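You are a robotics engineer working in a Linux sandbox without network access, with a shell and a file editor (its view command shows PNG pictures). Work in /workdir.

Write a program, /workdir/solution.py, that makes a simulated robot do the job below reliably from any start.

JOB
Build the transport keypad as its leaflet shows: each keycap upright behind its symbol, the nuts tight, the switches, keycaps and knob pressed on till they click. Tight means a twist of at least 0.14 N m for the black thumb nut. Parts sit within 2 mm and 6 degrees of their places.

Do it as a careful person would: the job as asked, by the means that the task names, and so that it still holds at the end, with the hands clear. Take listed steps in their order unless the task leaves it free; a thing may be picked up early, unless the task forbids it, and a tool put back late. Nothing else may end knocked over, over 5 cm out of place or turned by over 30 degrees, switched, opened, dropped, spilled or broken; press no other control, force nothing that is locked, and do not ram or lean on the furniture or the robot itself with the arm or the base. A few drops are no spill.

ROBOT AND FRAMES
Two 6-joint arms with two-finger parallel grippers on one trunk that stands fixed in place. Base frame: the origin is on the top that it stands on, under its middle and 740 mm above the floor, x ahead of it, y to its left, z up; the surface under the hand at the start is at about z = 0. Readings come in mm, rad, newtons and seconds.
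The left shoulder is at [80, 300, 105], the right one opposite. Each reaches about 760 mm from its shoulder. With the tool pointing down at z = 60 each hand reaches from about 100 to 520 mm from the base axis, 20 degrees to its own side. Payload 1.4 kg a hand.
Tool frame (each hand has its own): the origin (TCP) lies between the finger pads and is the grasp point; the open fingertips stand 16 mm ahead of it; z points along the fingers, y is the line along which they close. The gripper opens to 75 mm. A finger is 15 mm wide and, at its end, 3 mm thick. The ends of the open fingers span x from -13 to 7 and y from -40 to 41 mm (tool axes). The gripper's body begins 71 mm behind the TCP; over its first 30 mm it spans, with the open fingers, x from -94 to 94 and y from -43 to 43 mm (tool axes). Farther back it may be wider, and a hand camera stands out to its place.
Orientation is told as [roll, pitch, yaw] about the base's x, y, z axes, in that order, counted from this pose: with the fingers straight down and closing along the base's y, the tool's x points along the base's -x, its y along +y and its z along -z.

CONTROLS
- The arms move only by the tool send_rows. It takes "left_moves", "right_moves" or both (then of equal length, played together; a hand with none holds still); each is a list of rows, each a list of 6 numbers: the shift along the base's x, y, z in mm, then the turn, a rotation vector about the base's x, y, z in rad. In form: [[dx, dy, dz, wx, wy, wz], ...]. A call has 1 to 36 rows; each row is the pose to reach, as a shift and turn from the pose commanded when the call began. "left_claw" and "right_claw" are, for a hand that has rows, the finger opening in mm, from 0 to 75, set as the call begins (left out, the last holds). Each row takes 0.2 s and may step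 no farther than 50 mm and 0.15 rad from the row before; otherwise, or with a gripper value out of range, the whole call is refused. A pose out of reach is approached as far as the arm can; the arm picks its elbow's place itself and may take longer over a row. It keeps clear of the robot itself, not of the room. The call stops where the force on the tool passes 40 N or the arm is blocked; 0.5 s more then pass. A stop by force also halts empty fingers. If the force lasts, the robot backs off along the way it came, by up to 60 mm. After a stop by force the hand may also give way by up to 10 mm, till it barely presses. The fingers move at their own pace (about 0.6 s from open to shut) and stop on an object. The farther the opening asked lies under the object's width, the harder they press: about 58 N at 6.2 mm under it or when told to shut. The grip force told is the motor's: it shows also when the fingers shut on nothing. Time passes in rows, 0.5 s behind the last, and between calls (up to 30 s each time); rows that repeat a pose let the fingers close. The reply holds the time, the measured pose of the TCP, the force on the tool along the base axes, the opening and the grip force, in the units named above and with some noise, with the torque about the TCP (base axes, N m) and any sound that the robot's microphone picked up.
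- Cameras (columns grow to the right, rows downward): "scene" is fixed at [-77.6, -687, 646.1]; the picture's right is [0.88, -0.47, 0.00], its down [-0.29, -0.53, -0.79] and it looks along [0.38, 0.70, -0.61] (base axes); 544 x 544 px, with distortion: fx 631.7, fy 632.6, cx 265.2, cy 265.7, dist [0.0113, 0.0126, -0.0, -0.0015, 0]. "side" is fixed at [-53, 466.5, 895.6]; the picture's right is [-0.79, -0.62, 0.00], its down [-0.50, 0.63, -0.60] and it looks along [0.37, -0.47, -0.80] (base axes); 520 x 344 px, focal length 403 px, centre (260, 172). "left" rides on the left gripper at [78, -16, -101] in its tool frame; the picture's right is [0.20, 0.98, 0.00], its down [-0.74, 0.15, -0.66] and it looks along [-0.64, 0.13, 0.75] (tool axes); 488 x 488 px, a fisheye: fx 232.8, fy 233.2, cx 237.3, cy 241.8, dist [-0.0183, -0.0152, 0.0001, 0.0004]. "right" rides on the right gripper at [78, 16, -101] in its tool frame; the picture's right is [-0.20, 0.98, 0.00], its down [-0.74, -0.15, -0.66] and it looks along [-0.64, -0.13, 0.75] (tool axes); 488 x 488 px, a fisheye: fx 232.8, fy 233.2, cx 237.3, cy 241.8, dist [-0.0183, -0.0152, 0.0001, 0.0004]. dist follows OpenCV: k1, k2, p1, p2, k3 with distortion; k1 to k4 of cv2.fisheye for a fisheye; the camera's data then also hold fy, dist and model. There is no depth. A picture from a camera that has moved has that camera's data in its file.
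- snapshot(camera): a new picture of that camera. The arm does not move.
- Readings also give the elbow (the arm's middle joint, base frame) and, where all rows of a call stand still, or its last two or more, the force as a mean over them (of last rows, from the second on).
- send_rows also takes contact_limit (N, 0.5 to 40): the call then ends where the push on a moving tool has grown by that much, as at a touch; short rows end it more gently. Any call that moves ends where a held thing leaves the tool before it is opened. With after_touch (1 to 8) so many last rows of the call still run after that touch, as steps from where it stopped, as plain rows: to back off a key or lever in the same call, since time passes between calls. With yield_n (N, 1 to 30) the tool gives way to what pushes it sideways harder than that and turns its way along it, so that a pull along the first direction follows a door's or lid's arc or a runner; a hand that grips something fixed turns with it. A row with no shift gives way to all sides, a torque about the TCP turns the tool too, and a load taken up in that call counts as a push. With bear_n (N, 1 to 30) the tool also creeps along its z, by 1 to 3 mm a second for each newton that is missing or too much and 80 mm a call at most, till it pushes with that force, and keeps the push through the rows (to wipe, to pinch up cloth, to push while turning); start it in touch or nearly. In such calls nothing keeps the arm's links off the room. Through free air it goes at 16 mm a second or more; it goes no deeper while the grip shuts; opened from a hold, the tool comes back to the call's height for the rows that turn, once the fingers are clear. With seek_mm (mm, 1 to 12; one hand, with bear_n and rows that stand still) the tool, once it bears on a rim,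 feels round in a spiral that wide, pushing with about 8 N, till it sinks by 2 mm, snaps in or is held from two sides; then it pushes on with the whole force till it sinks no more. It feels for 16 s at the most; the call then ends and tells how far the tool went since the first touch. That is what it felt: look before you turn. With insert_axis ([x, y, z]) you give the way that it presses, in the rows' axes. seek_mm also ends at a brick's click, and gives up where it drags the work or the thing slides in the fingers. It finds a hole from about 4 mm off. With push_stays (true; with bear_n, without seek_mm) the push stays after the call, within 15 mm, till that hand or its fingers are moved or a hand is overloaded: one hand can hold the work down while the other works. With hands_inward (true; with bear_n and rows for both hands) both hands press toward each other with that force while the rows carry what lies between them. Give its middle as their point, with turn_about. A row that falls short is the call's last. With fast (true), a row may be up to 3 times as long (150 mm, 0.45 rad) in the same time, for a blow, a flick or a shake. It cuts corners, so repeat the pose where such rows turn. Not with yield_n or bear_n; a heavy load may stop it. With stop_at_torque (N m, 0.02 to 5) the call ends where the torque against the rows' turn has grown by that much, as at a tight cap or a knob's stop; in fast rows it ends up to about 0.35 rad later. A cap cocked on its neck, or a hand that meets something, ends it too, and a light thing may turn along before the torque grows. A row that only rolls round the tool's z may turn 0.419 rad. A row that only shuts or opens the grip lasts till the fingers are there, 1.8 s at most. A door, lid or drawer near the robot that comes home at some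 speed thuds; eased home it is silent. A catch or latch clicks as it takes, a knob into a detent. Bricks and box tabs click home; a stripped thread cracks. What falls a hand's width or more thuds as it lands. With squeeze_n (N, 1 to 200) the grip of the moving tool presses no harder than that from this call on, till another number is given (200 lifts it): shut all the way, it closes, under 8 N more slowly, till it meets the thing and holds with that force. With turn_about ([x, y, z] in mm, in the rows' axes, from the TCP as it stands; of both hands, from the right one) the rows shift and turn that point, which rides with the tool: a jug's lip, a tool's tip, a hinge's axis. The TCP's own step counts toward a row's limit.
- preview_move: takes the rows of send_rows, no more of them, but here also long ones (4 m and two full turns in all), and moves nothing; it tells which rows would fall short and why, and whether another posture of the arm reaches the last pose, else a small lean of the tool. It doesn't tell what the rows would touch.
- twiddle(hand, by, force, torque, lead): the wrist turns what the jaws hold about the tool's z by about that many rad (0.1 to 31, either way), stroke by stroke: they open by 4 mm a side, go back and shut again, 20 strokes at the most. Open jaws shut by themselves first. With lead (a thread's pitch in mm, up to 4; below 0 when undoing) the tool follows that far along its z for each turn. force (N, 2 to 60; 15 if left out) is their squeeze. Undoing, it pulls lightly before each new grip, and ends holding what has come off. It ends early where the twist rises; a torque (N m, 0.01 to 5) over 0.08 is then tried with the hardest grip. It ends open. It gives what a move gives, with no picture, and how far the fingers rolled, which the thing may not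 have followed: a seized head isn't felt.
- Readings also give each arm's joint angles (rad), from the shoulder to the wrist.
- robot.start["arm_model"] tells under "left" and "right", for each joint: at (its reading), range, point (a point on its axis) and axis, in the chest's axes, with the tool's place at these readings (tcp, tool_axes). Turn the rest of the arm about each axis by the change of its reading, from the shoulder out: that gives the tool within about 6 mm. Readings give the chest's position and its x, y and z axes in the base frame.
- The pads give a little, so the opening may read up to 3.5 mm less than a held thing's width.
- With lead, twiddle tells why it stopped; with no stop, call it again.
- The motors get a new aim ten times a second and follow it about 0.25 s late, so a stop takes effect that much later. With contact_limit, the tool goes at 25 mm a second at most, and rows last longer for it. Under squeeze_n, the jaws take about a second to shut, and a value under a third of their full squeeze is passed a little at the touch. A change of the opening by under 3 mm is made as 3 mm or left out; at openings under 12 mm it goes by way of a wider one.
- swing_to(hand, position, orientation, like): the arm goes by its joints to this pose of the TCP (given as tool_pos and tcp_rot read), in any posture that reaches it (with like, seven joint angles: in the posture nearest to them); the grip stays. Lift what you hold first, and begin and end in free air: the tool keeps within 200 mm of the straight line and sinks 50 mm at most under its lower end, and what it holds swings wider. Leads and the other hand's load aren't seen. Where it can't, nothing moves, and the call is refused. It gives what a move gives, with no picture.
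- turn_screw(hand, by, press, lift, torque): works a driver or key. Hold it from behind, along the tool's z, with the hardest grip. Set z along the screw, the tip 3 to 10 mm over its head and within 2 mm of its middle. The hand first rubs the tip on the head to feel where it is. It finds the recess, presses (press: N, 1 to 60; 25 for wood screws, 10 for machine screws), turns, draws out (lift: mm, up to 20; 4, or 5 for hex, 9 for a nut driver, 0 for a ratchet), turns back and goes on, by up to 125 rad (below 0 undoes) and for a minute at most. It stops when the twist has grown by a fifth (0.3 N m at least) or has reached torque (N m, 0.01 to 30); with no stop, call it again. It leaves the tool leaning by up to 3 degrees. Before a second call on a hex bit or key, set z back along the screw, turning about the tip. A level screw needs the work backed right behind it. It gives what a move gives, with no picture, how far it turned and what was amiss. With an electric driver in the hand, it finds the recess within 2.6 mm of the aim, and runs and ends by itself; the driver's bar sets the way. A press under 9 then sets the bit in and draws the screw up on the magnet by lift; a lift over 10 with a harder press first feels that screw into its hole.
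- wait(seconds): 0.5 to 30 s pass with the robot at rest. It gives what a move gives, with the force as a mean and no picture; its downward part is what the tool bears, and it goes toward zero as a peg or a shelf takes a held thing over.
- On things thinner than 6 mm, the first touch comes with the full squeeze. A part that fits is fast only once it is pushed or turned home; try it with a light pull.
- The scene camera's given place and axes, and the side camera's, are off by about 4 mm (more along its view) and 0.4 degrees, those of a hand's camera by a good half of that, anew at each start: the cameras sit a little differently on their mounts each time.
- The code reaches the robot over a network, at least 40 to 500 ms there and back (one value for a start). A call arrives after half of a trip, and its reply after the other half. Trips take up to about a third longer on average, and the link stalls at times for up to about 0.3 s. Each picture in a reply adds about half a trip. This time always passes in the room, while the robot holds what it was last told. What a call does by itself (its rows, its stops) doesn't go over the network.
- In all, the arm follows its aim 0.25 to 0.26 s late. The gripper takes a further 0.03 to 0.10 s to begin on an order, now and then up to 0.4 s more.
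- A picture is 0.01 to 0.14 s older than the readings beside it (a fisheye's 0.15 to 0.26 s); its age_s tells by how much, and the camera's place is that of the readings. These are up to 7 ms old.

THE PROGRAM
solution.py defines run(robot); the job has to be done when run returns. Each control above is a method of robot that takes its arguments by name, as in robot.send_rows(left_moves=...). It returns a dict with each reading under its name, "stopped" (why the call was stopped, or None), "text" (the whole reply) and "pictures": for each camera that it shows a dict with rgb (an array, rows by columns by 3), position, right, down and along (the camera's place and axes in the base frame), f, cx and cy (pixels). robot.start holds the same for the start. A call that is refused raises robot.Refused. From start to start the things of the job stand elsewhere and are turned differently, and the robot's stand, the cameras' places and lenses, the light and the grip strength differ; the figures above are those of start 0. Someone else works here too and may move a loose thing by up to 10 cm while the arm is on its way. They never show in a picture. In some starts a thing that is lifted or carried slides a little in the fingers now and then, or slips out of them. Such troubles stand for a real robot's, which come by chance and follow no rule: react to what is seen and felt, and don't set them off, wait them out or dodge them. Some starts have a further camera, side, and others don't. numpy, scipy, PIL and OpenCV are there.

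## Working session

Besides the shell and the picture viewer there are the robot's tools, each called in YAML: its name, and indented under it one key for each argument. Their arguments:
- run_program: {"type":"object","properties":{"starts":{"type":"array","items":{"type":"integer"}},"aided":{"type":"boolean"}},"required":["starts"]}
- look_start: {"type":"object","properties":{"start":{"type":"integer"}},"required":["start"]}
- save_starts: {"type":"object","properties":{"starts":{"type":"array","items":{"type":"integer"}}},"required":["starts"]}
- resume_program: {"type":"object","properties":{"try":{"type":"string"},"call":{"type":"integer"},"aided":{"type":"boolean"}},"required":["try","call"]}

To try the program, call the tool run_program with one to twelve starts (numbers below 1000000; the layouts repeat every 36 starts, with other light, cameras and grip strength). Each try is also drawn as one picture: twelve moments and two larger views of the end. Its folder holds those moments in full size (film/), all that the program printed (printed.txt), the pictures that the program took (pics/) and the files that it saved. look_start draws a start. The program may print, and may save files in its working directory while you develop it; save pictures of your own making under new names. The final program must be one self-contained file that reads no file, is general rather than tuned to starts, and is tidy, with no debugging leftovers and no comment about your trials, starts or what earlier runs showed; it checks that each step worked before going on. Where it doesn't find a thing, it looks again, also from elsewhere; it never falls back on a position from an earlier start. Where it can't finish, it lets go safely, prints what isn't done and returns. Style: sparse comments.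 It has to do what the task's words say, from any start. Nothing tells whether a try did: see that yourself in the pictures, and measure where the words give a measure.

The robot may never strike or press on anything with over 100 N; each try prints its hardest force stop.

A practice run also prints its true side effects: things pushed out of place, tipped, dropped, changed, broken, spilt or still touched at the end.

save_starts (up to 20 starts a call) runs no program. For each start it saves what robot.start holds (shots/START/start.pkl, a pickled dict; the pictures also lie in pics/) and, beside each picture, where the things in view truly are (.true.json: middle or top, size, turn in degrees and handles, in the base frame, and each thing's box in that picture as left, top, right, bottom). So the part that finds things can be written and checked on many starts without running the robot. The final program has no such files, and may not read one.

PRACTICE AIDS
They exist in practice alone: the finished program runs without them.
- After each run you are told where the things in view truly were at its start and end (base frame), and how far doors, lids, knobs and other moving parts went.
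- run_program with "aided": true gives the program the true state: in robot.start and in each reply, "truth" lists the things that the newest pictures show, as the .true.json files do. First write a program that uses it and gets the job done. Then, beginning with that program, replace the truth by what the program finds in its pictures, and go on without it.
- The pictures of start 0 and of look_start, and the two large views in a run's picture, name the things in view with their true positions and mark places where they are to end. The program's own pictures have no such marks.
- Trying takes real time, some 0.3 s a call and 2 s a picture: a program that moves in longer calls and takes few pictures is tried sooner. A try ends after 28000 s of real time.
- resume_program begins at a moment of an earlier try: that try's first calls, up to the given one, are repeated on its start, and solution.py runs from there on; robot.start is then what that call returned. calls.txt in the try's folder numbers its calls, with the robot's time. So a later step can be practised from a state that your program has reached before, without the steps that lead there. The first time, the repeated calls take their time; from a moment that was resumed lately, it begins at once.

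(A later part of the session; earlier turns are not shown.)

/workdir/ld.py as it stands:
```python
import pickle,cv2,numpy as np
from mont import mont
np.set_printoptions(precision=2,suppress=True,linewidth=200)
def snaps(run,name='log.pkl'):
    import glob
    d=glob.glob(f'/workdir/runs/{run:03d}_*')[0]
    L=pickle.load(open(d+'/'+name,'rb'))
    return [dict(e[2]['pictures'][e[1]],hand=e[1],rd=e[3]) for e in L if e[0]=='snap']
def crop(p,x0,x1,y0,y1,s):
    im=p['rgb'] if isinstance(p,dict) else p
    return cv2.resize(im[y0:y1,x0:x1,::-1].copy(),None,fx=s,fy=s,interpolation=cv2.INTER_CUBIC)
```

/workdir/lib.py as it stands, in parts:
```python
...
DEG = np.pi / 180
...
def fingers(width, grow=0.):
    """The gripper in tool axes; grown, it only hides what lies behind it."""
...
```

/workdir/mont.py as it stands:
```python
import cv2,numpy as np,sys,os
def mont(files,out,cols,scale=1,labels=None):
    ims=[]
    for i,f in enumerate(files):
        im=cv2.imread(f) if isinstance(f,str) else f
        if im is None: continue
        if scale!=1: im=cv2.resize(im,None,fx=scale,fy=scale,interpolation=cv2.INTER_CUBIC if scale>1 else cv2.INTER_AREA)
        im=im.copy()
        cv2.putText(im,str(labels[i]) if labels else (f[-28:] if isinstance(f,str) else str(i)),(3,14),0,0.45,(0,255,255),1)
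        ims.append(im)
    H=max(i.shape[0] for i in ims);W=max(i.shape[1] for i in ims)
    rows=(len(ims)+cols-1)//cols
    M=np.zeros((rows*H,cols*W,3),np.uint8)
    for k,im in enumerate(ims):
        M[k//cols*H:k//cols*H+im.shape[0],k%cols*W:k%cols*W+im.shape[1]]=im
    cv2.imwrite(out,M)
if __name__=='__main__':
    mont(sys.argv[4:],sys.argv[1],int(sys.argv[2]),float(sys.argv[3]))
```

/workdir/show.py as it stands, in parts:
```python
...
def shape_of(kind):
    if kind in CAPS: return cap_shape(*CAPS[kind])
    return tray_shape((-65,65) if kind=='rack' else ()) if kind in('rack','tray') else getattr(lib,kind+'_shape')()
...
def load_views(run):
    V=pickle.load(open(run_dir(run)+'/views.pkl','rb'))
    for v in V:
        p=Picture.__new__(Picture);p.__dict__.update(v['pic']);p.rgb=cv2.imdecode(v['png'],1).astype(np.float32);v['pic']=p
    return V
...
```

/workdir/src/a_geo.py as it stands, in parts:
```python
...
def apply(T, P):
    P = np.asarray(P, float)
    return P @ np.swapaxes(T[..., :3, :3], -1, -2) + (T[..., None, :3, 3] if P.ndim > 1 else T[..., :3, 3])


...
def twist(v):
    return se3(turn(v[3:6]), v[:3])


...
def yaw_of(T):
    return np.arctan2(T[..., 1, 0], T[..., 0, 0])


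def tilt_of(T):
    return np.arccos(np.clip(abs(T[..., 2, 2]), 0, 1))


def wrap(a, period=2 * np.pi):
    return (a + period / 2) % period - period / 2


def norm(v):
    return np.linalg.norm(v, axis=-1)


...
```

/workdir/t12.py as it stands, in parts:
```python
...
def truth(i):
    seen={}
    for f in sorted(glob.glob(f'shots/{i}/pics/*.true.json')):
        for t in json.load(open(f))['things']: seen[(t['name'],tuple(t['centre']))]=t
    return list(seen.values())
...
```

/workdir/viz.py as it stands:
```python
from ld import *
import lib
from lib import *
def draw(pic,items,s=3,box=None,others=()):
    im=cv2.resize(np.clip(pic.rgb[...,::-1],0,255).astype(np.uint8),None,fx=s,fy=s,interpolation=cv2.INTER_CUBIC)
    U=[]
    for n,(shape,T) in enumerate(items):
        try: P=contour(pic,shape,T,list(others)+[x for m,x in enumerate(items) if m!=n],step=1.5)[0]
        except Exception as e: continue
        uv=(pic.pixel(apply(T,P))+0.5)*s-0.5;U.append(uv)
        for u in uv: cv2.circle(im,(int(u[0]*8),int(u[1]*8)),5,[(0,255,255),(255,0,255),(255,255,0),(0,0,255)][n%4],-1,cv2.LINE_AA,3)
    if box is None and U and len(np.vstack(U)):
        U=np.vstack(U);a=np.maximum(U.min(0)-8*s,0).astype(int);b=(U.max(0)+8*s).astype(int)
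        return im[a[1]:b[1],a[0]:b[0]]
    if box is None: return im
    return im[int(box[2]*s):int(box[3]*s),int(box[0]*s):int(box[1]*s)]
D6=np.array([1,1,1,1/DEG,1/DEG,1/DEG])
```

run_program:
  starts: [221,226,227,229,236,240,243,244,228,223]

```text
start 221: the program ran to its end; ended at 93 s after 39 calls; force stops 0; side effects: none; picture: runs/016_start221/film.png
truly, at the start (base frame, mm): keypad base middle [341.0, 34.0, 20.0], turned 8.0 degrees; circuit board middle [430.0, 503.0, 29.0], turned -58.0 degrees; switch plate middle [385.0, 391.0, 19.0], turned -91.0 degrees; black thumb nut middle [424.0, -120.0, 15.0], turned 175.0 degrees; black thumb nut middle [419.0, -180.0, 15.0], turned 175.0 degrees; key switch middle [298.0, 477.0, 16.0], turned -91.0 degrees; key switch middle [297.0, 439.0, 16.0], turned -90.0 degrees; key switch middle [296.0, 365.0, 16.0], turned -91.0 degrees; key switch middle [295.0, 309.0, 16.0], turned -91.0 degrees; key switch middle [237.0, 449.0, 16.0], turned -91.0 degrees; key switch middle [237.0, 393.0, 16.0], turned -91.0 degrees; key switch middle [252.0, 321.0, 16.0], turned 127.0 degrees; grey keycap middle [243.0, -118.0, 13.0], turned -87.0 degrees; blue keycap middle [324.0, -173.0, 13.0], turned -95.0 degrees; green keycap middle [247.0, -251.0, 13.0], turned -95.0 degrees; white keycap middle [299.0, -273.0, 13.0], turned 21.0 degrees
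truly, at the end (base frame, mm): keypad base middle [341.0, 34.0, 20.0], turned 8.0 degrees; circuit board middle [430.0, 503.0, 29.0], turned -58.0 degrees; switch plate middle [385.0, 391.0, 19.0], turned -91.0 degrees; black thumb nut middle [424.0, -120.0, 15.0], turned 175.0 degrees; black thumb nut middle [419.0, -180.0, 15.0], turned 175.0 degrees; key switch middle [298.0, 477.0, 16.0], turned -91.0 degrees; key switch middle [297.0, 439.0, 16.0], turned -90.0 degrees; key switch middle [296.0, 365.0, 16.0], turned -91.0 degrees; key switch middle [295.0, 309.0, 16.0], turned -91.0 degrees; key switch middle [237.0, 449.0, 16.0], turned -91.0 degrees; key switch middle [237.0, 393.0, 16.0], turned -91.0 degrees; key switch middle [252.0, 321.0, 16.0], turned 127.0 degrees; grey keycap middle [243.0, -118.0, 13.0], turned -87.0 degrees; blue keycap middle [324.0, -173.0, 13.0], turned -95.0 degrees; green keycap middle [247.0, -251.0, 13.0], turned -95.0 degrees; white keycap middle [299.0, -273.0, 13.0], turned 21.0 degrees

start 226: the program ran to its end; ended at 109 s after 39 calls; force stops 0; side effects: none; picture: runs/016_start226/film.png
truly, at the start (base frame, mm): keypad base middle [249.0, 18.0, 20.0], turned -7.0 degrees; circuit board middle [426.0, 433.0, 26.0], turned -161.0 degrees; switch plate middle [319.0, 349.0, 19.0], turned -88.0 degrees; black thumb nut middle [370.0, -190.0, 15.0], turned 174.0 degrees; black thumb nut middle [377.0, -253.0, 15.0], turned 48.0 degrees; key switch middle [243.0, 442.0, 16.0], turned -179.0 degrees; key switch middle [241.0, 387.0, 16.0], turned -90.0 degrees; key switch middle [232.0, 318.0, 16.0], turned -88.0 degrees; key switch middle [234.0, 262.0, 16.0], turned -88.0 degrees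; key switch middle [169.0, 400.0, 16.0], turned -88.0 degrees; key switch middle [171.0, 344.0, 16.0], turned -88.0 degrees; key switch middle [173.0, 288.0, 16.0], turned -88.0 degrees; grey keycap middle [202.0, -208.0, 13.0], turned -96.0 degrees; blue keycap middle [269.0, -243.0, 13.0], turned -96.0 degrees; green keycap middle [191.0, -338.0, 13.0], turned 18.0 degrees; white keycap middle [258.0, -354.0, 13.0], turned -96.0 degrees
truly, at the end (base frame, mm): keypad base middle [249.0, 18.0, 20.0], turned -7.0 degrees; circuit board middle [426.0, 433.0, 26.0], turned -161.0 degrees; switch plate middle [319.0, 349.0, 19.0], turned -88.0 degrees; black thumb nut middle [370.0, -190.0, 15.0], turned 174.0 degrees; black thumb nut middle [377.0, -253.0, 15.0], turned 48.0 degrees; key switch middle [232.0, 318.0, 16.0], turned -88.0 degrees; key switch middle [234.0, 262.0, 16.0], turned -88.0 degrees; key switch middle [169.0, 400.0, 16.0], turned -88.0 degrees; key switch middle [171.0, 344.0, 16.0], turned -88.0 degrees; key switch middle [173.0, 288.0, 16.0], turned -88.0 degrees; grey keycap middle [202.0, -208.0, 13.0], turned -96.0 degrees; blue keycap middle [269.0, -243.0, 13.0], turned -96.0 degrees; green keycap middle [191.0, -338.0, 13.0], turned 18.0 degrees; white keycap middle [258.0, -354.0, 13.0], turned -96.0 degrees; red keycap middle [275.0, -187.0, 13.0], turned -96.0 degrees; yellow keycap middle [197.0, -264.0, 13.0], turned -96.0 degrees

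start 227: the program ran to its end; ended at 99 s after 37 calls; force stops 0; side effects: none; picture: runs/016_start227/film.png
truly, at the start (base frame, mm): keypad base middle [340.0, 48.0, 20.0], turned -26.0 degrees; circuit board middle [422.0, 443.0, 28.0], turned 98.0 degrees; switch plate middle [379.0, 333.0, 19.0], turned -87.0 degrees; black thumb nut middle [416.0, -115.0, 15.0], turned -180.0 degrees; black thumb nut middle [436.0, -181.0, 15.0], turned -122.0 degrees; key switch middle [287.0, 413.0, 16.0], turned -87.0 degrees; key switch middle [290.0, 357.0, 16.0], turned -87.0 degrees; key switch middle [311.0, 307.0, 16.0], turned 125.0 degrees; key switch middle [295.0, 245.0, 16.0], turned -87.0 degrees; key switch middle [228.0, 382.0, 16.0], turned -87.0 degrees; key switch middle [231.0, 326.0, 16.0], turned -87.0 degrees; key switch middle [234.0, 270.0, 16.0], turned -87.0 degrees; grey keycap middle [251.0, -149.0, 13.0], turned -90.0 degrees; blue keycap middle [321.0, -177.0, 13.0], turned -90.0 degrees; green keycap middle [251.0, -261.0, 13.0], turned -90.0 degrees; white keycap middle [331.0, -280.0, 13.0], turned 17.0 degrees
truly, at the end (base frame, mm): keypad base middle [340.0, 48.0, 20.0], turned -26.0 degrees; circuit board middle [422.0, 443.0, 28.0], turned 98.0 degrees; switch plate middle [379.0, 333.0, 19.0], turned -87.0 degrees; black thumb nut middle [416.0, -115.0, 15.0], turned -180.0 degrees; black thumb nut middle [436.0, -181.0, 15.0], turned -122.0 degrees; key switch middle [287.0, 413.0, 16.0], turned -87.0 degrees; key switch middle [290.0, 357.0, 16.0], turned -87.0 degrees; key switch middle [311.0, 307.0, 16.0], turned 125.0 degrees; key switch middle [295.0, 245.0, 16.0], turned -87.0 degrees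; key switch middle [228.0, 382.0, 16.0], turned -87.0 degrees; key switch middle [231.0, 326.0, 16.0], turned -87.0 degrees; key switch middle [234.0, 270.0, 16.0], turned -87.0 degrees; grey keycap middle [251.0, -149.0, 13.0], turned -90.0 degrees; blue keycap middle [321.0, -177.0, 13.0], turned -90.0 degrees; green keycap middle [251.0, -261.0, 13.0], turned -90.0 degrees; white keycap middle [331.0, -280.0, 13.0], turned 17.0 degrees
rm, part).min(0)
           ~~~~~~~~~~~~^^^^^^^^^^^
  File "/workdir/lib.py", line 1069, in picking
    T = part.pose @ part.grips
        ~~~~~~~~~~^~~~~~~~~~~~
ValueError: matmul: Input operand 0 does not have enough dimensions (has 0, gufunc core with signature (n?,k),(k,m?)->(n?,m?) requires 1)

start 229: the program ran to its end; ended at 96 s after 39 calls; force stops 0; side effects: none; picture: runs/016_start229/film.png
truly, at the start (base frame, mm): keypad base middle [225.0, 36.0, 20.0], turned -18.0 degrees; circuit board middle [386.0, 398.0, 26.0], turned 69.0 degrees; switch plate middle [329.0, 298.0, 19.0], turned -88.0 degrees; black thumb nut middle [366.0, -169.0, 15.0], turned -178.0 degrees; black thumb nut middle [367.0, -215.0, 15.0], turned -67.0 degrees; key switch middle [237.0, 379.0, 16.0], turned -88.0 degrees; key switch middle [239.0, 323.0, 16.0], turned -88.0 degrees; key switch middle [242.0, 267.0, 16.0], turned -88.0 degrees; key switch middle [244.0, 211.0, 16.0], turned -88.0 degrees; key switch middle [178.0, 348.0, 16.0], turned -88.0 degrees; key switch middle [188.0, 298.0, 16.0], turned -31.0 degrees; key switch middle [173.0, 218.0, 16.0], turned 46.0 degrees; grey keycap middle [186.0, -223.0, 13.0], turned -99.0 degrees; blue keycap middle [274.0, -234.0, 13.0], turned -88.0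 degrees; green keycap middle [207.0, -321.0, 13.0], turned -88.0 degrees; white keycap middle [263.0, -332.0, 13.0], turned 70.0 degrees
truly, at the end (base frame, mm): keypad base middle [225.0, 36.0, 20.0], turned -18.0 degrees; circuit board middle [386.0, 398.0, 26.0], turned 69.0 degrees; switch plate middle [329.0, 298.0, 19.0], turned -88.0 degrees; black thumb nut middle [366.0, -169.0, 15.0], turned -178.0 degrees; black thumb nut middle [367.0, -215.0, 15.0], turned -67.0 degrees; key switch middle [237.0, 379.0, 16.0], turned -88.0 degrees; key switch middle [239.0, 323.0, 16.0], turned -88.0 degrees; key switch middle [242.0, 267.0, 16.0], turned -88.0 degrees; key switch middle [244.0, 211.0, 16.0], turned -88.0 degrees; key switch middle [178.0, 348.0, 16.0], turned -88.0 degrees; key switch middle [188.0, 298.0, 16.0], turned -31.0 degrees; key switch middle [173.0, 218.0, 16.0], turned 46.0 degrees; grey keycap middle [186.0, -223.0, 13.0], turned -99.0 degrees; blue keycap middle [274.0, -234.0, 13.0], turned -88.0 degrees; green keycap middle [207.0, -321.0, 13.0], turned -88.0 degrees; white keycap middle [263.0, -332.0, 13.0], turned 70.0 degrees

start 236: the program ran to its end; ended at 109 s after 39 calls; force stops 0; side effects: none; picture: runs/016_start236/film.png
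truly, at the start (base frame, mm): keypad base middle [317.0, 51.0, 20.0], turned -171.0 degrees; circuit board middle [422.0, 327.0, 29.0], turned 110.0 degrees; switch plate middle [374.0, 318.0, 19.0], turned -90.0 degrees; black thumb nut middle [399.0, -170.0, 15.0], turned -172.0 degrees; black thumb nut middle [400.0, -246.0, 15.0], turned 68.0 degrees; key switch middle [286.0, 401.0, 16.0], turned -90.0 degrees; key switch middle [286.0, 345.0, 16.0], turned -90.0 degrees; key switch middle [291.0, 302.0, 16.0], turned -46.0 degrees; key switch middle [287.0, 233.0, 16.0], turned -90.0 degrees; key switch middle [238.0, 366.0, 16.0], turned -66.0 degrees; key switch middle [226.0, 317.0, 16.0], turned -90.0 degrees; key switch middle [239.0, 260.0, 16.0], turned -13.0 degrees; grey keycap middle [232.0, -245.0, 13.0], turned -161.0 degrees; blue keycap middle [313.0, -244.0, 13.0], turned -82.0 degrees; green keycap middle [242.0, -350.0, 13.0], turned 76.0 degrees; white keycap middle [328.0, -355.0, 13.0], turned -82.0 degrees
truly, at the end (base frame, mm): keypad base middle [317.0, 51.0, 20.0], turned -171.0 degrees; circuit board middle [422.0, 327.0, 29.0], turned 110.0 degrees; switch plate middle [374.0, 318.0, 19.0], turned -90.0 degrees; black thumb nut middle [399.0, -170.0, 15.0], turned -172.0 degrees; black thumb nut middle [400.0, -246.0, 15.0], turned 68.0 degrees; key switch middle [286.0, 401.0, 16.0], turned -90.0 degrees; key switch middle [291.0, 302.0, 16.0], turned -46.0 degrees; key switch middle [287.0, 233.0, 16.0], turned -90.0 degrees; key switch middle [238.0, 366.0, 16.0], turned -66.0 degrees; key switch middle [226.0, 317.0, 16.0], turned -90.0 degrees; key switch middle [239.0, 260.0, 16.0], turned -13.0 degrees; grey keycap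 middle [232.0, -245.0, 13.0], turned -161.0 degrees; blue keycap middle [313.0, -244.0, 13.0], turned -82.0 degrees; green keycap middle [242.0, -350.0, 13.0], turned 76.0 degrees; white keycap middle [328.0, -355.0, 13.0], turned -82.0 degrees; red keycap middle [306.0, -188.0, 13.0], turned -82.0 degrees

start 240: the program ran to its end; ended at 89 s after 39 calls; force stops 0; side effects: none; picture: runs/016_start240/film.png
truly, at the start (base frame, mm): keypad base middle [287.0, 50.0, 20.0], turned -22.0 degrees; circuit board middle [511.0, 434.0, 24.0], turned -45.0 degrees; switch plate middle [380.0, 389.0, 19.0], turned -90.0 degrees; black thumb nut middle [423.0, -123.0, 15.0], turned 180.0 degrees; black thumb nut middle [423.0, -183.0, 15.0], turned 180.0 degrees; key switch middle [293.0, 473.0, 16.0], turned -90.0 degrees; key switch middle [289.0, 405.0, 16.0], turned -175.0 degrees; key switch middle [292.0, 361.0, 16.0], turned -90.0 degrees; key switch middle [292.0, 305.0, 16.0], turned -90.0 degrees; key switch middle [233.0, 446.0, 16.0], turned -90.0 degrees; key switch middle [232.0, 390.0, 16.0], turned -90.0 degrees; key switch middle [236.0, 324.0, 16.0], turned 23.0 degrees; grey keycap middle [258.0, -157.0, 13.0], turned -90.0 degrees; blue keycap middle [328.0, -185.0, 13.0], turned -90.0 degrees; green keycap middle [274.0, -273.0, 13.0], turned -117.0 degrees; white keycap middle [328.0, -297.0, 13.0], turned -90.0 degrees
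truly, at the end (base frame, mm): keypad base middle [287.0, 50.0, 20.0], turned -22.0 degrees; circuit board middle [511.0, 434.0, 24.0], turned -45.0 degrees; switch plate middle [380.0, 389.0, 19.0], turned -90.0 degrees; black thumb nut middle [423.0, -123.0, 15.0], turned 180.0 degrees; black thumb nut middle [423.0, -183.0, 15.0], turned 180.0 degrees; grey keycap middle [258.0, -157.0, 13.0], turned -90.0 degrees; blue keycap middle [328.0, -185.0, 13.0], turned -90.0 degrees; green keycap middle [274.0, -273.0, 13.0], turned -117.0 degrees; white keycap middle [328.0, -297.0, 13.0], turned -90.0 degrees; red keycap middle [328.0, -129.0, 13.0], turned -90.0 degrees; yellow keycap middle [260.0, -204.0, 13.0], turned 22.0 degrees; purple keycap middle [328.0, -241.0, 13.0], turned -90.0 degrees; jog knob middle [423.0, -273.0, 17.0], turned 180.0 degrees; keycap board middle [348.0, -213.0, 4.0], turned -90.0 degrees; keypad leaflet middle [621.0, 72.0, 133.0], turned -90.0 degrees; switch board middle [347.0, 389.0, 9.0], turned -90.0 degrees

start 243: the program ran to its end; ended at 105 s after 37 calls; force stops 0; side effects: none; picture: runs/016_start243/film.png
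truly, at the start (base frame, mm): keypad base middle [324.0, -175.0, 20.0], turned 176.0 degrees; circuit board middle [415.0, 216.0, 29.0], turned 113.0 degrees; switch plate middle [380.0, 162.0, 19.0], turned -88.0 degrees; black thumb nut middle [395.0, -304.0, 15.0], turned -173.0 degrees; black thumb nut middle [402.0, -363.0, 15.0], turned -173.0 degrees; key switch middle [278.0, 243.0, 16.0], turned 178.0 degrees; key switch middle [291.0, 172.0, 16.0], turned 128.0 degrees; key switch middle [293.0, 131.0, 16.0], turned -88.0 degrees; key switch middle [296.0, 75.0, 16.0], turned -88.0 degrees; key switch middle [230.0, 212.0, 16.0], turned -88.0 degrees; key switch middle [232.0, 156.0, 16.0], turned -88.0 degrees; key switch middle [234.0, 100.0, 16.0], turned -88.0 degrees; grey keycap middle [235.0, -356.0, 13.0], turned -83.0 degrees; blue keycap middle [299.0, -373.0, 13.0], turned -53.0 degrees; green keycap middle [263.0, -462.0, 13.0], turned -25.0 degrees; white keycap middle [320.0, -487.0, 13.0], turned -83.0 degrees
truly, at the end (base frame, mm): keypad base middle [324.0, -175.0, 20.0], turned 176.0 degrees; circuit board middle [415.0, 216.0, 29.0], turned 113.0 degrees; switch plate middle [380.0, 162.0, 19.0], turned -88.0 degrees; black thumb nut middle [395.0, -304.0, 15.0], turned -173.0 degrees; black thumb nut middle [402.0, -363.0, 15.0], turned -173.0 degrees; key switch middle [278.0, 243.0, 16.0], turned 178.0 degrees; key switch middle [291.0, 172.0, 16.0], turned 128.0 degrees; key switch middle [293.0, 131.0, 16.0], turned -88.0 degrees; key switch middle [296.0, 75.0, 16.0], turned -88.0 degrees; key switch middle [230.0, 212.0, 16.0], turned -88.0 degrees; key switch middle [232.0, 156.0, 16.0], turned -88.0 degrees; key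 switch middle [234.0, 100.0, 16.0], turned -88.0 degrees; grey keycap middle [235.0, -356.0, 13.0], turned -83.0 degrees; blue keycap middle [299.0, -373.0, 13.0], turned -53.0 degrees; green keycap middle [263.0, -462.0, 13.0], turned -25.0 degrees; white keycap middle [320.0, -487.0, 13.0], turned -83.0 degrees
rm, part).min(0)
           ~~~~~~~~~~~~^^^^^^^^^^^
  File "/workdir/lib.py", line 1069, in picking
    T = part.pose @ part.grips
        ~~~~~~~~~~^~~~~~~~~~~~
ValueError: matmul: Input operand 0 does not have enough dimensions (has 0, gufunc core with signature (n?,k),(k,m?)->(n?,m?) requires 1)

start 244: the program ran to its end; ended at 97 s after 39 calls; force stops 0; side effects: none; picture: runs/016_start244/film.png
truly, at the start (base frame, mm): keypad base middle [330.0, 42.0, 20.0], turned -29.0 degrees; circuit board middle [386.0, 475.0, 29.0], turned -75.0 degrees; switch plate middle [376.0, 373.0, 19.0], turned -89.0 degrees; black thumb nut middle [419.0, -130.0, 15.0], turned 178.0 degrees; black thumb nut middle [417.0, -190.0, 15.0], turned 178.0 degrees; key switch middle [301.0, 446.0, 16.0], turned 5.0 degrees; key switch middle [288.0, 399.0, 16.0], turned -89.0 degrees; key switch middle [289.0, 343.0, 16.0], turned -89.0 degrees; key switch middle [290.0, 287.0, 16.0], turned -89.0 degrees; key switch middle [227.0, 426.0, 16.0], turned -89.0 degrees; key switch middle [228.0, 370.0, 16.0], turned -89.0 degrees; key switch middle [229.0, 314.0, 16.0], turned -89.0 degrees; grey keycap middle [253.0, -159.0, 13.0], turned -92.0 degrees; blue keycap middle [322.0, -190.0, 13.0], turned -92.0 degrees; green keycap middle [250.0, -271.0, 13.0], turned -92.0 degrees; white keycap middle [300.0, -299.0, 13.0], turned 153.0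 degrees
truly, at the end (base frame, mm): keypad base middle [330.0, 42.0, 20.0], turned -29.0 degrees; circuit board middle [386.0, 475.0, 29.0], turned -75.0 degrees; switch plate middle [376.0, 373.0, 19.0], turned -89.0 degrees; black thumb nut middle [419.0, -130.0, 15.0], turned 178.0 degrees; black thumb nut middle [417.0, -190.0, 15.0], turned 178.0 degrees; key switch middle [301.0, 446.0, 16.0], turned 5.0 degrees; key switch middle [288.0, 399.0, 16.0], turned -89.0 degrees; key switch middle [289.0, 343.0, 16.0], turned -89.0 degrees; key switch middle [290.0, 287.0, 16.0], turned -89.0 degrees; grey keycap middle [253.0, -159.0, 13.0], turned -92.0 degrees; blue keycap middle [322.0, -190.0, 13.0], turned -92.0 degrees; green keycap middle [250.0, -271.0, 13.0], turned -92.0 degrees; white keycap middle [300.0, -299.0, 13.0], turned 153.0 degrees; red keycap middle [324.0, -134.0, 13.0], turned -92.0 degrees; yellow keycap middle [240.0, -230.0, 13.0], turned -32.0 degrees; purple keycap middle [306.0, -257.0, 13.0], turned 162.0 degrees

start 228: the program ran to its end; ended at 101 s after 35 calls; force stops 0; side effects: none; picture: runs/016_start228/film.png
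truly, at the start (base frame, mm): keypad base middle [290.0, 132.0, 20.0], turned -154.0 degrees; circuit board middle [466.0, 629.0, 23.0], turned 50.0 degrees; switch plate middle [378.0, 516.0, 19.0], turned -94.0 degrees; black thumb nut middle [421.0, -33.0, 15.0], turned -180.0 degrees; black thumb nut middle [421.0, -93.0, 15.0], turned 180.0 degrees; key switch middle [305.0, 531.0, 16.0], turned -51.0 degrees; key switch middle [289.0, 494.0, 16.0], turned -94.0 degrees; key switch middle [285.0, 438.0, 16.0], turned -94.0 degrees; key switch middle [234.0, 582.0, 16.0], turned -94.0 degrees; key switch middle [246.0, 540.0, 16.0], turned 63.0 degrees; key switch middle [227.0, 470.0, 16.0], turned -94.0 degrees; grey keycap middle [256.0, -67.0, 13.0], turned -90.0 degrees; blue keycap middle [326.0, -95.0, 13.0], turned -90.0 degrees; green keycap middle [256.0, -179.0, 13.0], turned -90.0 degrees; white keycap middle [326.0, -207.0, 13.0], turned -90.0 degrees; red keycap middle [326.0, -39.0, 13.0], turned -90.0 degrees
truly, at the end (base frame, mm): keypad base middle [290.0, 132.0, 20.0], turned -154.0 degrees; circuit board middle [466.0, 629.0, 23.0], turned 50.0 degrees; switch plate middle [378.0, 516.0, 19.0], turned -94.0 degrees; black thumb nut middle [421.0, -33.0, 15.0], turned -180.0 degrees; black thumb nut middle [421.0, -93.0, 15.0], turned 180.0 degrees; key switch middle [285.0, 438.0, 16.0], turned -94.0 degrees; key switch middle [234.0, 582.0, 16.0], turned -94.0 degrees; grey keycap middle [256.0, -67.0, 13.0], turned -90.0 degrees; blue keycap middle [326.0, -95.0, 13.0], turned -90.0 degrees; green keycap middle [256.0, -179.0, 13.0], turned -90.0 degrees; white keycap middle [326.0, -207.0, 13.0], turned -90.0 degrees; red keycap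 middle [326.0, -39.0, 13.0], turned -90.0 degrees; yellow keycap middle [243.0, -137.0, 13.0], turned -7.0 degrees; purple keycap middle [323.0, -166.0, 13.0], turned -7.0 degrees; jog knob middle [407.0, -168.0, 17.0], turned 58.0 degrees; keycap board middle [346.0, -123.0, 4.0], turned -90.0 degrees

start 223: the program ran to its end; ended at 97 s after 39 calls; force stops 0; side effects: none; picture: runs/016_start223/film.png
truly, at the start (base frame, mm): keypad base middle [359.0, 35.0, 20.0], turned -8.0 degrees; circuit board middle [338.0, 379.0, 26.0], turned -88.0 degrees; switch plate middle [377.0, 372.0, 19.0], turned -87.0 degrees; black thumb nut middle [404.0, -161.0, 15.0], turned 146.0 degrees; black thumb nut middle [410.0, -207.0, 15.0], turned 176.0 degrees; key switch middle [284.0, 451.0, 16.0], turned -87.0 degrees; key switch middle [288.0, 395.0, 16.0], turned -87.0 degrees; key switch middle [291.0, 339.0, 16.0], turned -87.0 degrees; key switch middle [294.0, 284.0, 16.0], turned -87.0 degrees; key switch middle [226.0, 420.0, 16.0], turned -87.0 degrees; key switch middle [229.0, 364.0, 16.0], turned -87.0 degrees; key switch middle [250.0, 324.0, 16.0], turned 62.0 degrees; grey keycap middle [247.0, -170.0, 13.0], turned -94.0 degrees; blue keycap middle [315.0, -203.0, 13.0], turned -94.0 degrees; green keycap middle [240.0, -282.0, 13.0], turned -94.0 degrees; white keycap middle [308.0, -314.0, 13.0], turned -94.0 degrees
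truly, at the end (base frame, mm): keypad base middle [359.0, 35.0, 20.0], turned -8.0 degrees; circuit board middle [338.0, 379.0, 26.0], turned -88.0 degrees; switch plate middle [377.0, 372.0, 19.0], turned -87.0 degrees; black thumb nut middle [404.0, -161.0, 15.0], turned 146.0 degrees; black thumb nut middle [410.0, -207.0, 15.0], turned 176.0 degrees; key switch middle [284.0, 451.0, 16.0], turned -87.0 degrees; key switch middle [288.0, 395.0, 16.0], turned -87.0 degrees; key switch middle [291.0, 339.0, 16.0], turned -87.0 degrees; key switch middle [294.0, 284.0, 16.0], turned -87.0 degrees; key switch middle [226.0, 420.0, 16.0], turned -87.0 degrees; key switch middle [229.0, 364.0, 16.0], turned -87.0 degrees; key switch middle [250.0, 324.0, 16.0], turned 62.0 degrees; grey keycap middle [247.0, -170.0, 13.0], turned -94.0 degrees; blue keycap middle [315.0, -203.0, 13.0], turned -94.0 degrees; green keycap middle [240.0, -282.0, 13.0], turned -94.0 degrees; white keycap middle [308.0, -314.0, 13.0], turned -94.0 degrees
```

```bash
cd /workdir && cat > ev.py <<'E'
# ev.py RUN : what the survey found against the truth, less a common shift per arm
from viz import *
import sys,glob,re
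from t12 import truth
def compare(st,found):
    T=truth(st%36);rows=[]
    for kind,P in found:
        if P is None: rows.append((kind,None));continue
        c=[x for x in T if kind in x['name'].split() and (kind!='switch' or x['size'][0]<30) and (kind!='board' or 'circ' in x['name'])]
        if not c: continue
        p=apply(P,(0,0,7.7*(kind=='board')))[:2];x=min(c,key=lambda x:norm(np.array(x['centre'][:2])-p))
        n={'white':4,'red':4,'purple':2,'switch':4}.get(kind,1)
        rows.append((kind,p-x['centre'][:2],wrap(yaw_of(P)-x['yaw']*DEG,2*np.pi/n)/DEG*(kind!='nut'),tilt_of(P)/DEG-x['tilt']))
    out=[];sh={}
    left=lambda k:k in('switch','board','plate')
    for s in(1,0): sh[s]=np.median([r[1] for r in rows if r[1] is not None and left(r[0])==s] or [(0,0)],0)
    for r in rows:
        if r[1] is None: out.append(r[0]+' MISSING');continue
        d=min(norm(r[1]-sh[s]) for s in((0,1) if r[0]=='base' else (int(left(r[0])),)))
        if d>4+3*(r[0]=='base') or abs(r[2])>4 or abs(r[3])>2: out.append('%s d%.0f y%.0f t%.0f'%(r[0],d,r[2],r[3]))
    return 'shift L%s R%s %s'%(sh[1].round(),sh[0].round(),out)
if __name__=='__main__':
  for d in sorted(glob.glob('runs/%03d_*'%int(sys.argv[1]))):
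    st=int(d.split('start')[1]);found=[];txt=open(d+'/out.txt').read()
    for m in re.finditer(r'END (\w+) (None|\[.*?\])',txt):
        found.append((m[1],None if m[2]=='None' else twist(np.array(m[2][1:-1].split(),float)/D6)))
    print(st,st%36,compare(st,found),re.findall(r'cpu\d+',txt)[-1],re.findall(r'place (.*)',txt))
E
python3 ev.py 16; grep -c . runs/016_start227/out.txt; grep -v "^\S* \S* [lr] " runs/016_start227/out.txt | cut -c1-130 | head -40
```

```text
221 5 shift L[-3. -4.] R[-4. -3.] [] cpu39 ['[ 175.  -30.    0.   -0.   -0. -130.]']
223 7 shift L[-4.  6.] R[-9. -3.] ['base d7 y1 t0', 'nut d5 y-0 t0', 'nut d4 y0 t0'] cpu37 ['None']
226 10 shift L[-9. -4.] R[1. 2.] ['nut d5 y-0 t0'] cpu40 ['[220. -45.   0.   0.   0.  30.]']
227 11 shift L[-9. -7.] R[-9. -4.] ['base MISSING', 'plate d40 y0 t1'] cpu36 []
228 12 shift L[ 11. -16.] R[ -7. -12.] ['base d8 y-2 t0', 'board MISSING', 'nut d4 y-0 t0', 'switch d4 y-1 t0'] cpu48 ['[205.  90.   0.   0.   0. 160.]']
229 13 shift L[-6. -6.] R[-13.  -3.] [] cpu38 ['[235.   0.   0.   0.   0. -40.]']
236 20 shift L[-4. -4.] R[-9.  1.] ['nut d6 y0 t0', 'yellow MISSING'] cpu41 ['[ 205.  -60.    0.   -0.   -0. -150.]']
240 24 shift L[1. 3.] R[-15.  -2.] ['base d8 y0 t0', 'board d5 y1 t-1', 'nut d5 y-0 t0', 'nut d4 y-0 t0'] cpu34 ['[250.  30.   0.   0.   0. -30.]']
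243 27 shift L[-5. -2.] R[-9. 13.] ['base MISSING', 'nut d5 y0 t0', 'grey d5 y2 t0'] cpu41 []
244 28 shift L[-18.   0.] R[-4.  5.] [] cpu39 ['[250.  30.   0.   0.   0. -30.]']
221
[2 t2]   fit rack 0.33 102 s13 [-27.02   2.66  11.24  -3.93  -1.93   0.03] sd [19.82 16.   11.94] 0.14s
[4 t6]   fit rack 0.79 234 s2 [ 2.54  2.03 13.4   1.28 -2.55  2.97] sd [19.48 17.18 13.06] 0.13s
[4 t6]   fit rack 0.79 235 s0 [0.32 0.15 0.08 0.07 0.02 0.01] sd [0.41 0.42 0.32] 0.03s
[4 t6]   fit base 0.88 211 s20 [ 3.32 -4.78 -3.86  0.68  0.21 -0.28] sd [12.73 11.59  0.87] 0.13s
[9 t16]   fit tray 0.94 238 s0 [-1.96 -2.47  6.68 -0.41 -0.52 -0.71] sd [20.26 16.62 13.58] 0.11s
[9 t16]   fit tray 0.94 238 s0 [-0.01 -0.03  0.   -0.01  0.01 -0.  ] sd [0.19 0.21 0.31] 0.03s
[11 t19]   fit tray 0.93 224 s7 [-2.67  7.92  1.29  0.65 -0.05  0.28] sd [4.36 3.5  2.09] 0.13s
[13 t22]   fit tray 0.94 222 s3 [-0.07  4.01  0.25  0.2  -0.16  0.04] sd [2.98 2.97 2.61] 0.11s
[16 t28]   fit tray 0.94 182 s10 [ 2.9   2.94  0.52  0.06 -0.35 -0.08] sd [1.35 1.56 1.91] 0.11s
[16 t28]   fit base 0.92 240 s36 [-8.3  -8.   -4.15 -0.69 -0.08 -1.27] sd [10.91  5.56  0.77] 0.16s
[16 t28]   fit base 0.92 240 s35 [-8.3  -8.04 -4.13 -0.69 -0.06 -1.24] sd [11.09  5.91  0.77] 0.13s
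[16 t28] # spot 425 -187 nut 0.21
[16 t28]   fit nut 0.96 36 s0 [ 0.06 -0.01  0.01  0.    0.   -0.41] sd [10.23 10.54  0.26] 0.02s
[16 t28] # spot 405 -123 nut 0.21
[16 t28]   fit nut 0.95 37 s0 [ 0.22  0.11  0.02  0.   -0.   -1.09] sd [10.28 10.44  0.23] 0.02s
[16 t28] # spot 329 -237 purple 0.06
[16 t28]   fit purple 0.96 76 s0 [ 0.01  0.13 -0.05 -0.01 -0.02 -0.06] sd [10.23 10.25  0.27] 0.03s
[16 t28] # spot 311 -183 blue -0.02
[16 t28]   fit blue 0.92 92 s0 [ 0.02 -0.05  0.04  0.01  0.   -0.22] sd [10.25 10.2   0.26] 0.04s
[16 t28] # spot 313 -131 red 0.10
[16 t28]   fit red 0.92 70 s0 [ 0.01  0.14  0.05  0.02  0.   -0.05] sd [10.23 10.24  0.26] 0.03s
[16 t28] # spot 409 -269 knob 0.13
[16 t28]   fit knob 0.78 28 s0 [-0.15  0.01 -0.04  0.02  0.01  5.88] sd [10.17 10.35  0.27] 0.03s
[16 t28] # spot 325 -277 white 0.09
[16 t28]   fit white 0.71 29 s0 [-0.01  0.   -0.01  0.01 -0.   -0.16] sd [10.19 10.21  0.28] 0.03s
[16 t28] # spot 479 -181 knob 0.01
[16 t28] # spot 355 -29 grey -0.11
[16 t28]   fit grey 0.13 4 s2 [16.57 -0.15  0.01  0.   -0.    0.43] sd [10.17 10.4   0.26] 0.02s
[16 t28] # spot 403 -87 knob -0.04
[16 t28] # spot 301 -3 grey -0.11
[16 t28]   fit grey 0.29 6 s5 [ 17.34 -16.54   0.01   0.    -0.    -4.7 ] sd [10.27 10.29  0.33] 0.02s
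[16 t28] # spot 403 -53 nut -0.24
[16 t28] # spot 275 -85 knob -0.10
[18 t34]   fit tray 0.91 182 s17 [ 0.77  1.53  1.47  0.37 -0.59  0.44] sd [1.46 0.89 0.74] 0.03s
[18 t34] # unlike nut [0.1]
[18 t34]   fit nut 0.94 40 s10 [-0.48  1.41  0.26 -0.12  0.06 -0.54] sd [0.41 0.43 0.3 ] 0.02s
[18 t34] # unlike nut [0.09]
[18 t34]   fit nut 0.96 37 s0 [-0.33  0.07  0.07  0.02 -0.02 -0.09] sd [0.37 0.3  0.33] 0.02s
[18 t34] # unlike white [0.12]
[18 t34]   fit white 0.78 51 s0 [-0.06  0.23 -0.01 -0.01  0.    0.04] sd [0.35 0.43 0.36] 0.02s
```

```bash
cd /workdir && for s in 227 243; do echo == $s; grep -E "fit (base|plate)" runs/016_start$s/out.txt | cut -c1-120; done; echo 228;  grep -E "fit (board)" runs/016_start228/out.txt | cut -c1-120; echo 236; grep -E "yellow" runs/016_start236/out.txt | cut -c1-120
```

```text
== 227
[4 t6]   fit base 0.88 211 s20 [ 3.32 -4.78 -3.86  0.68  0.21 -0.28] sd [12.73 11.59  0.87] 0.13s
[16 t28]   fit base 0.92 240 s36 [-8.3  -8.   -4.15 -0.69 -0.08 -1.27] sd [10.91  5.56  0.77] 0.16s
[16 t28]   fit base 0.92 240 s35 [-8.3  -8.04 -4.13 -0.69 -0.06 -1.24] sd [11.09  5.91  0.77] 0.13s
[25 t53]   fit plate 0.91 364 s157 [ 0.7  -0.66 -5.01  0.   -1.49  0.74] sd [10.2  10.22  0.4 ] 0.17s
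[25 t53]   fit plate 0.91 364 s157 [ 0.7  -0.66 -5.01  0.   -1.49  0.74] sd [10.39 10.42  0.4 ] 0.17s
[27 t63]   fit base 0.79 191 s14 [-3.41 -1.51 -0.44  0.05 -0.12 -2.44] sd [2.03 1.76 0.95] 0.18s
[27 t63]   fit plate 0.98 371 s57 [ 1.8   0.34 -3.52 -0.08 -0.38 -0.1 ] sd [10.11 10.17  0.45] 0.18s
[27 t63]   fit plate 0.98 371 s57 [ 1.8   0.34 -3.52 -0.08 -0.38 -0.1 ] sd [10.31 10.36  0.45] 0.19s
[29 t72]   fit plate 0.69 207 s23 [-0.71 -0.15 -1.28  0.03  0.18 -0.12] sd [0.34 0.41 0.29] 0.05s
[29 t72]   fit plate 0.70 210 s6 [-0.17  0.16 -0.54  0.07 -0.   -0.01] sd [0.14 0.2  0.2 ] 0.05s
[31 t81]   fit plate 0.77 203 s16 [-0.88  0.01 -1.82  0.13  0.28 -0.51] sd [0.98 0.65 0.54] 0.04s
[31 t81]   fit plate 0.77 207 s3 [-0.03  0.24 -0.44  0.16 -0.03 -0.15] sd [0.15 0.23 0.29] 0.05s
[33 t86]   fit plate 0.98 281 s10 [-0.25  1.14 -0.64  0.19 -0.13  0.2 ] sd [0.24 0.41 0.41] 0.05s
[33 t86]   fit plate 0.98 282 s1 [-0.12  0.1  -0.01  0.04 -0.11  0.03] sd [0.11 0.12 0.24] 0.05s
[35 t92]   fit plate 0.99 304 s8 [-0.51  0.36 -0.24  0.12 -0.01  0.01] sd [0.21 0.29 0.33] 0.06s
[35 t92]   fit plate 0.99 304 s2 [-0.21  0.11 -0.02  0.04 -0.02 -0.01] sd [0.1  0.12 0.16] 0.05s
[37 t98]   fit base 0.46 261 s23 [ 1.52 -2.57 -1.48 -0.27 -1.03 -0.14] sd [1.26 1.   1.02] 0.08s
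[37 t98]   fit plate 0.52 85 s10 [-1.44 -1.54  1.71 -0.14 -0.16  0.44] sd [1.02 1.4  1.42] 0.04s
[37 t98]   fit base 0.45 259 s74 [ 1.91 -3.36 -2.98  0.71 -0.92 -0.34] sd [0.73 0.75 0.87] 0.06s
[37 t98]   fit plate 0.54 108 s8 [-6.08  1.05 -0.71 -0.36 -0.63  0.27] sd [10.09 10.07  0.51] 0.16s
== 243
[4 t6]   fit base 0.59 119 s4 [-10.82   7.64  -1.43  -0.3   -0.21  -3.63] sd [13.   10.82  1.11] 0.11s
[9 t16]   fit base 0.87 334 s56 [-14.49  19.43  -4.76   0.72   0.16   2.75] sd [9.67 6.12 0.85] 0.15s
[9 t16]   fit base 0.87 334 s46 [-14.48  19.45  -4.74   0.74   0.14   2.76] sd [9.88 6.44 0.85] 0.17s
[9 t16]   fit base 0.87 334 s6 [-0.1   0.02 -0.61  0.01 -0.19  0.02] sd [0.38 0.44 0.31] 0.04s
[11 t20]   fit base 0.89 311 s26 [ 0.6   0.85 -2.66  0.43 -0.36  0.24] sd [0.61 0.28 0.67] 0.04s
[11 t20]   fit base 0.89 312 s3 [-0.04  0.15 -0.12 -0.04 -0.22  0.07] sd [0.17 0.15 0.25] 0.04s
[13 t24]   fit base 0.89 327 s5 [ 2.71 -4.16 -1.05 -1.04 -0.77 -0.23] sd [2.85 2.6  2.29] 0.16s
[13 t24]   fit base 0.89 327 s0 [-0.   -0.03 -0.05 -0.17 -0.06 -0.05] sd [0.22 0.17 0.28] 0.04s
[22 t47]   fit base 0.90 182 s16 [ 2.79  0.38 -1.31  0.26 -0.14  0.35] sd [0.85 0.59 0.52] 0.04s
[25 t53]   fit plate 0.76 337 s65 [ 9.16  1.01 -3.11 -0.45  0.49  1.66] sd [10.18 10.14  0.39] 0.17s
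[25 t53]   fit plate 0.75 336 s63 [ 9.14  0.99 -3.05 -0.47  0.51  1.67] sd [10.38 10.33  0.39] 0.13s
[27 t62]   fit plate 0.75 292 s7 [-3.17  0.85 -2.29  0.09 -0.25 -1.61] sd [10.24 10.16  1.  ] 0.19s
[29 t70]   fit plate 0.51 150 s29 [-3.4  -1.54 -1.14 -0.1   0.07  0.06] sd [0.78 0.7  0.51] 0.05s
[29 t70]   fit plate 0.68 179 s2 [-0.23  0.38 -0.64 -0.    0.17  0.18] sd [10.17 10.11  0.46] 0.15s
[31 t80]   fit plate 0.48 150 s56 [ 1.51 -2.05 -1.05  0.04  0.38  0.22] sd [0.38 0.39 0.31] 0.06s
[31 t80]   fit plate 0.48 150 s56 [ 1.5  -2.05 -1.03  0.05  0.37  0.22] sd [0.38 0.39 0.31] 0.06s
[33 t90]   fit plate 0.94 314 s32 [ 2.09 -0.72 -2.44  0.21 -0.37  1.51] sd [10.14 10.1   0.44] 0.24s
[33 t90]   fit plate 0.94 314 s32 [ 2.09 -0.72 -2.45  0.21 -0.37  1.51] sd [10.33 10.29  0.44] 0.24s
[35 t97]   fit plate 0.93 277 s19 [-0.35  0.32 -1.61  0.25  0.72  0.11] sd [0.24 0.27 0.4 ] 0.05s
[35 t97]   fit plate 0.94 281 s2 [-0.06  0.03 -0.25  0.07  0.12  0.02] sd [0.14 0.12 0.21] 0.06s
[37 t104]   fit base 0.22 123 s62 [-8.97 -0.8   3.49  0.32  0.34 -2.69] sd [2.1  1.85 1.21] 0.27s
[37 t104]   fit base 0.22 123 s62 [-8.97 -0.8   3.49  0.32  0.34 -2.69] sd [2.1  1.85 1.21] 0.26s
228
[25 t55]   fit board 0.38 157 s5 [ 3.12 -0.94  7.65 22.03  6.31 -1.25] sd [10.18 10.92  8.01] 0.17s
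[27 t64]   fit board 0.43 126 s4 [ 9.16 -1.64  2.79 18.15 -6.04  4.02] sd [10.16 10.76  8.01] 0.18s
[29 t74]   fit board 0.37 50 s2 [12.95 -2.15  3.03 -4.92 -2.18 -1.08] sd [10.15 10.7   8.01] 0.15s
236
[20 t40] # spot 242 -280 yellow -0.24
[22 t48] # spot 240 -281 yellow -0.23
[39 t108] END yellow None False
```

```bash
cd /workdir && grep -E "^\[(25|27|37) " runs/016_start227/out.txt | grep -v "spot\|switch"| cut -c1-120; python3 - <<'E'
from show import *
ims=[]
for run,n in(('16:227',4),('16:227',25),('16:227',37),('16:243',37),('16:228',25),('16:228',27)):
    v={v['n']:v for v in load_views(run)}[n];d={x[0]:x for x in v['drawn'] if x[0] in('rack','base','board','plate')}
    ims.append(draw(v['pic'],[(shape_of(k),x[1]) for k,x in d.items()],1.35,(0,488,0,400),[(fingers(v['width'],1.2),inv(v['lens']))]))
mont(ims,'v/a.png',3)
E
```

```text
[25 t53]   fit rack 0.64 175 s19 [ 4.17  4.1  -4.64  1.15  1.05  0.8 ] sd [3.89 4.32 3.58] 0.19s
[25 t53]   fit board 0.45 168 s3 [ -9.5   -2.51   3.75 -13.56  -5.61  -2.85] sd [10.29 10.27  8.01] 0.23s
[25 t53]   fit plate 0.91 364 s157 [ 0.7  -0.66 -5.01  0.   -1.49  0.74] sd [10.2  10.22  0.4 ] 0.17s
[25 t53]   fit plate 0.91 364 s157 [ 0.7  -0.66 -5.01  0.   -1.49  0.74] sd [10.39 10.42  0.4 ] 0.17s
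[27 t63]   fit rack 0.61 159 s15 [ 3.79  1.16 -1.59 -0.34 -0.88  0.19] sd [1.38 1.43 1.29] 0.07s
[27 t63]   fit base 0.79 191 s14 [-3.41 -1.51 -0.44  0.05 -0.12 -2.44] sd [2.03 1.76 0.95] 0.18s
[27 t63]   fit board 0.81 143 s2 [ 0.05 -3.98 -2.61 11.18  6.15 -3.98] sd [10.16 10.21  8.01] 0.15s
[27 t63]   fit plate 0.98 371 s57 [ 1.8   0.34 -3.52 -0.08 -0.38 -0.1 ] sd [10.11 10.17  0.45] 0.18s
[27 t63]   fit plate 0.98 371 s57 [ 1.8   0.34 -3.52 -0.08 -0.38 -0.1 ] sd [10.31 10.36  0.45] 0.19s
[37 t98]   fit base 0.46 261 s23 [ 1.52 -2.57 -1.48 -0.27 -1.03 -0.14] sd [1.26 1.   1.02] 0.08s
[37 t98]   fit plate 0.52 85 s10 [-1.44 -1.54  1.71 -0.14 -0.16  0.44] sd [1.02 1.4  1.42] 0.04s
[37 t98]   fit base 0.45 259 s74 [ 1.91 -3.36 -2.98  0.71 -0.92 -0.34] sd [0.73 0.75 0.87] 0.06s
[37 t98]   fit plate 0.54 108 s8 [-6.08  1.05 -0.71 -0.36 -0.63  0.27] sd [10.09 10.07  0.51] 0.16s
[37 t98] CRASH Traceback (most recent call last):
[37 t98] END rack [333.59 322.19   0.43  -0.01  -0.03   2.69] 
[37 t98] END tray [ 331.54 -208.58    0.16    0.14   -0.03    0.32] 
[37 t98] END base None False
[37 t98] END board [411.77 434.9   16.71   2.29  14.4   97.08] False
[37 t98] END plate [371.68 286.34  17.38  -0.76  -0.54 -86.93] False
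[37 t98] END nut [ 423.87 -185.15    8.01   -0.      0.     -1.56] False
[37 t98] END nut [ 404.29 -120.75    8.02   -0.      0.     -2.2 ] False
[37 t98] END grey [ 243.71 -154.82    8.      0.      0.    -89.49] False
[37 t98] END blue [ 311.82 -181.49    8.      0.01   -0.    -89.92] False
[37 t98] END green [ 244.23 -263.54    8.     -0.     -0.    -89.7 ] False
[37 t98] END white [ 321.82 -281.58    7.97    0.      0.     16.73] False
[37 t98] END red [ 311.62 -127.03    8.      0.01   -0.      0.02] False
[37 t98] END yellow [ 243.93 -209.17    8.      0.     -0.    -89.54] False
[37 t98] END purple [ 328.53 -237.97    8.01   -0.     -0.     38.95] False
[37 t98] END knob [ 404.68 -267.2     7.97    0.      0.     -4.46] False
[37 t98] cpu36
```

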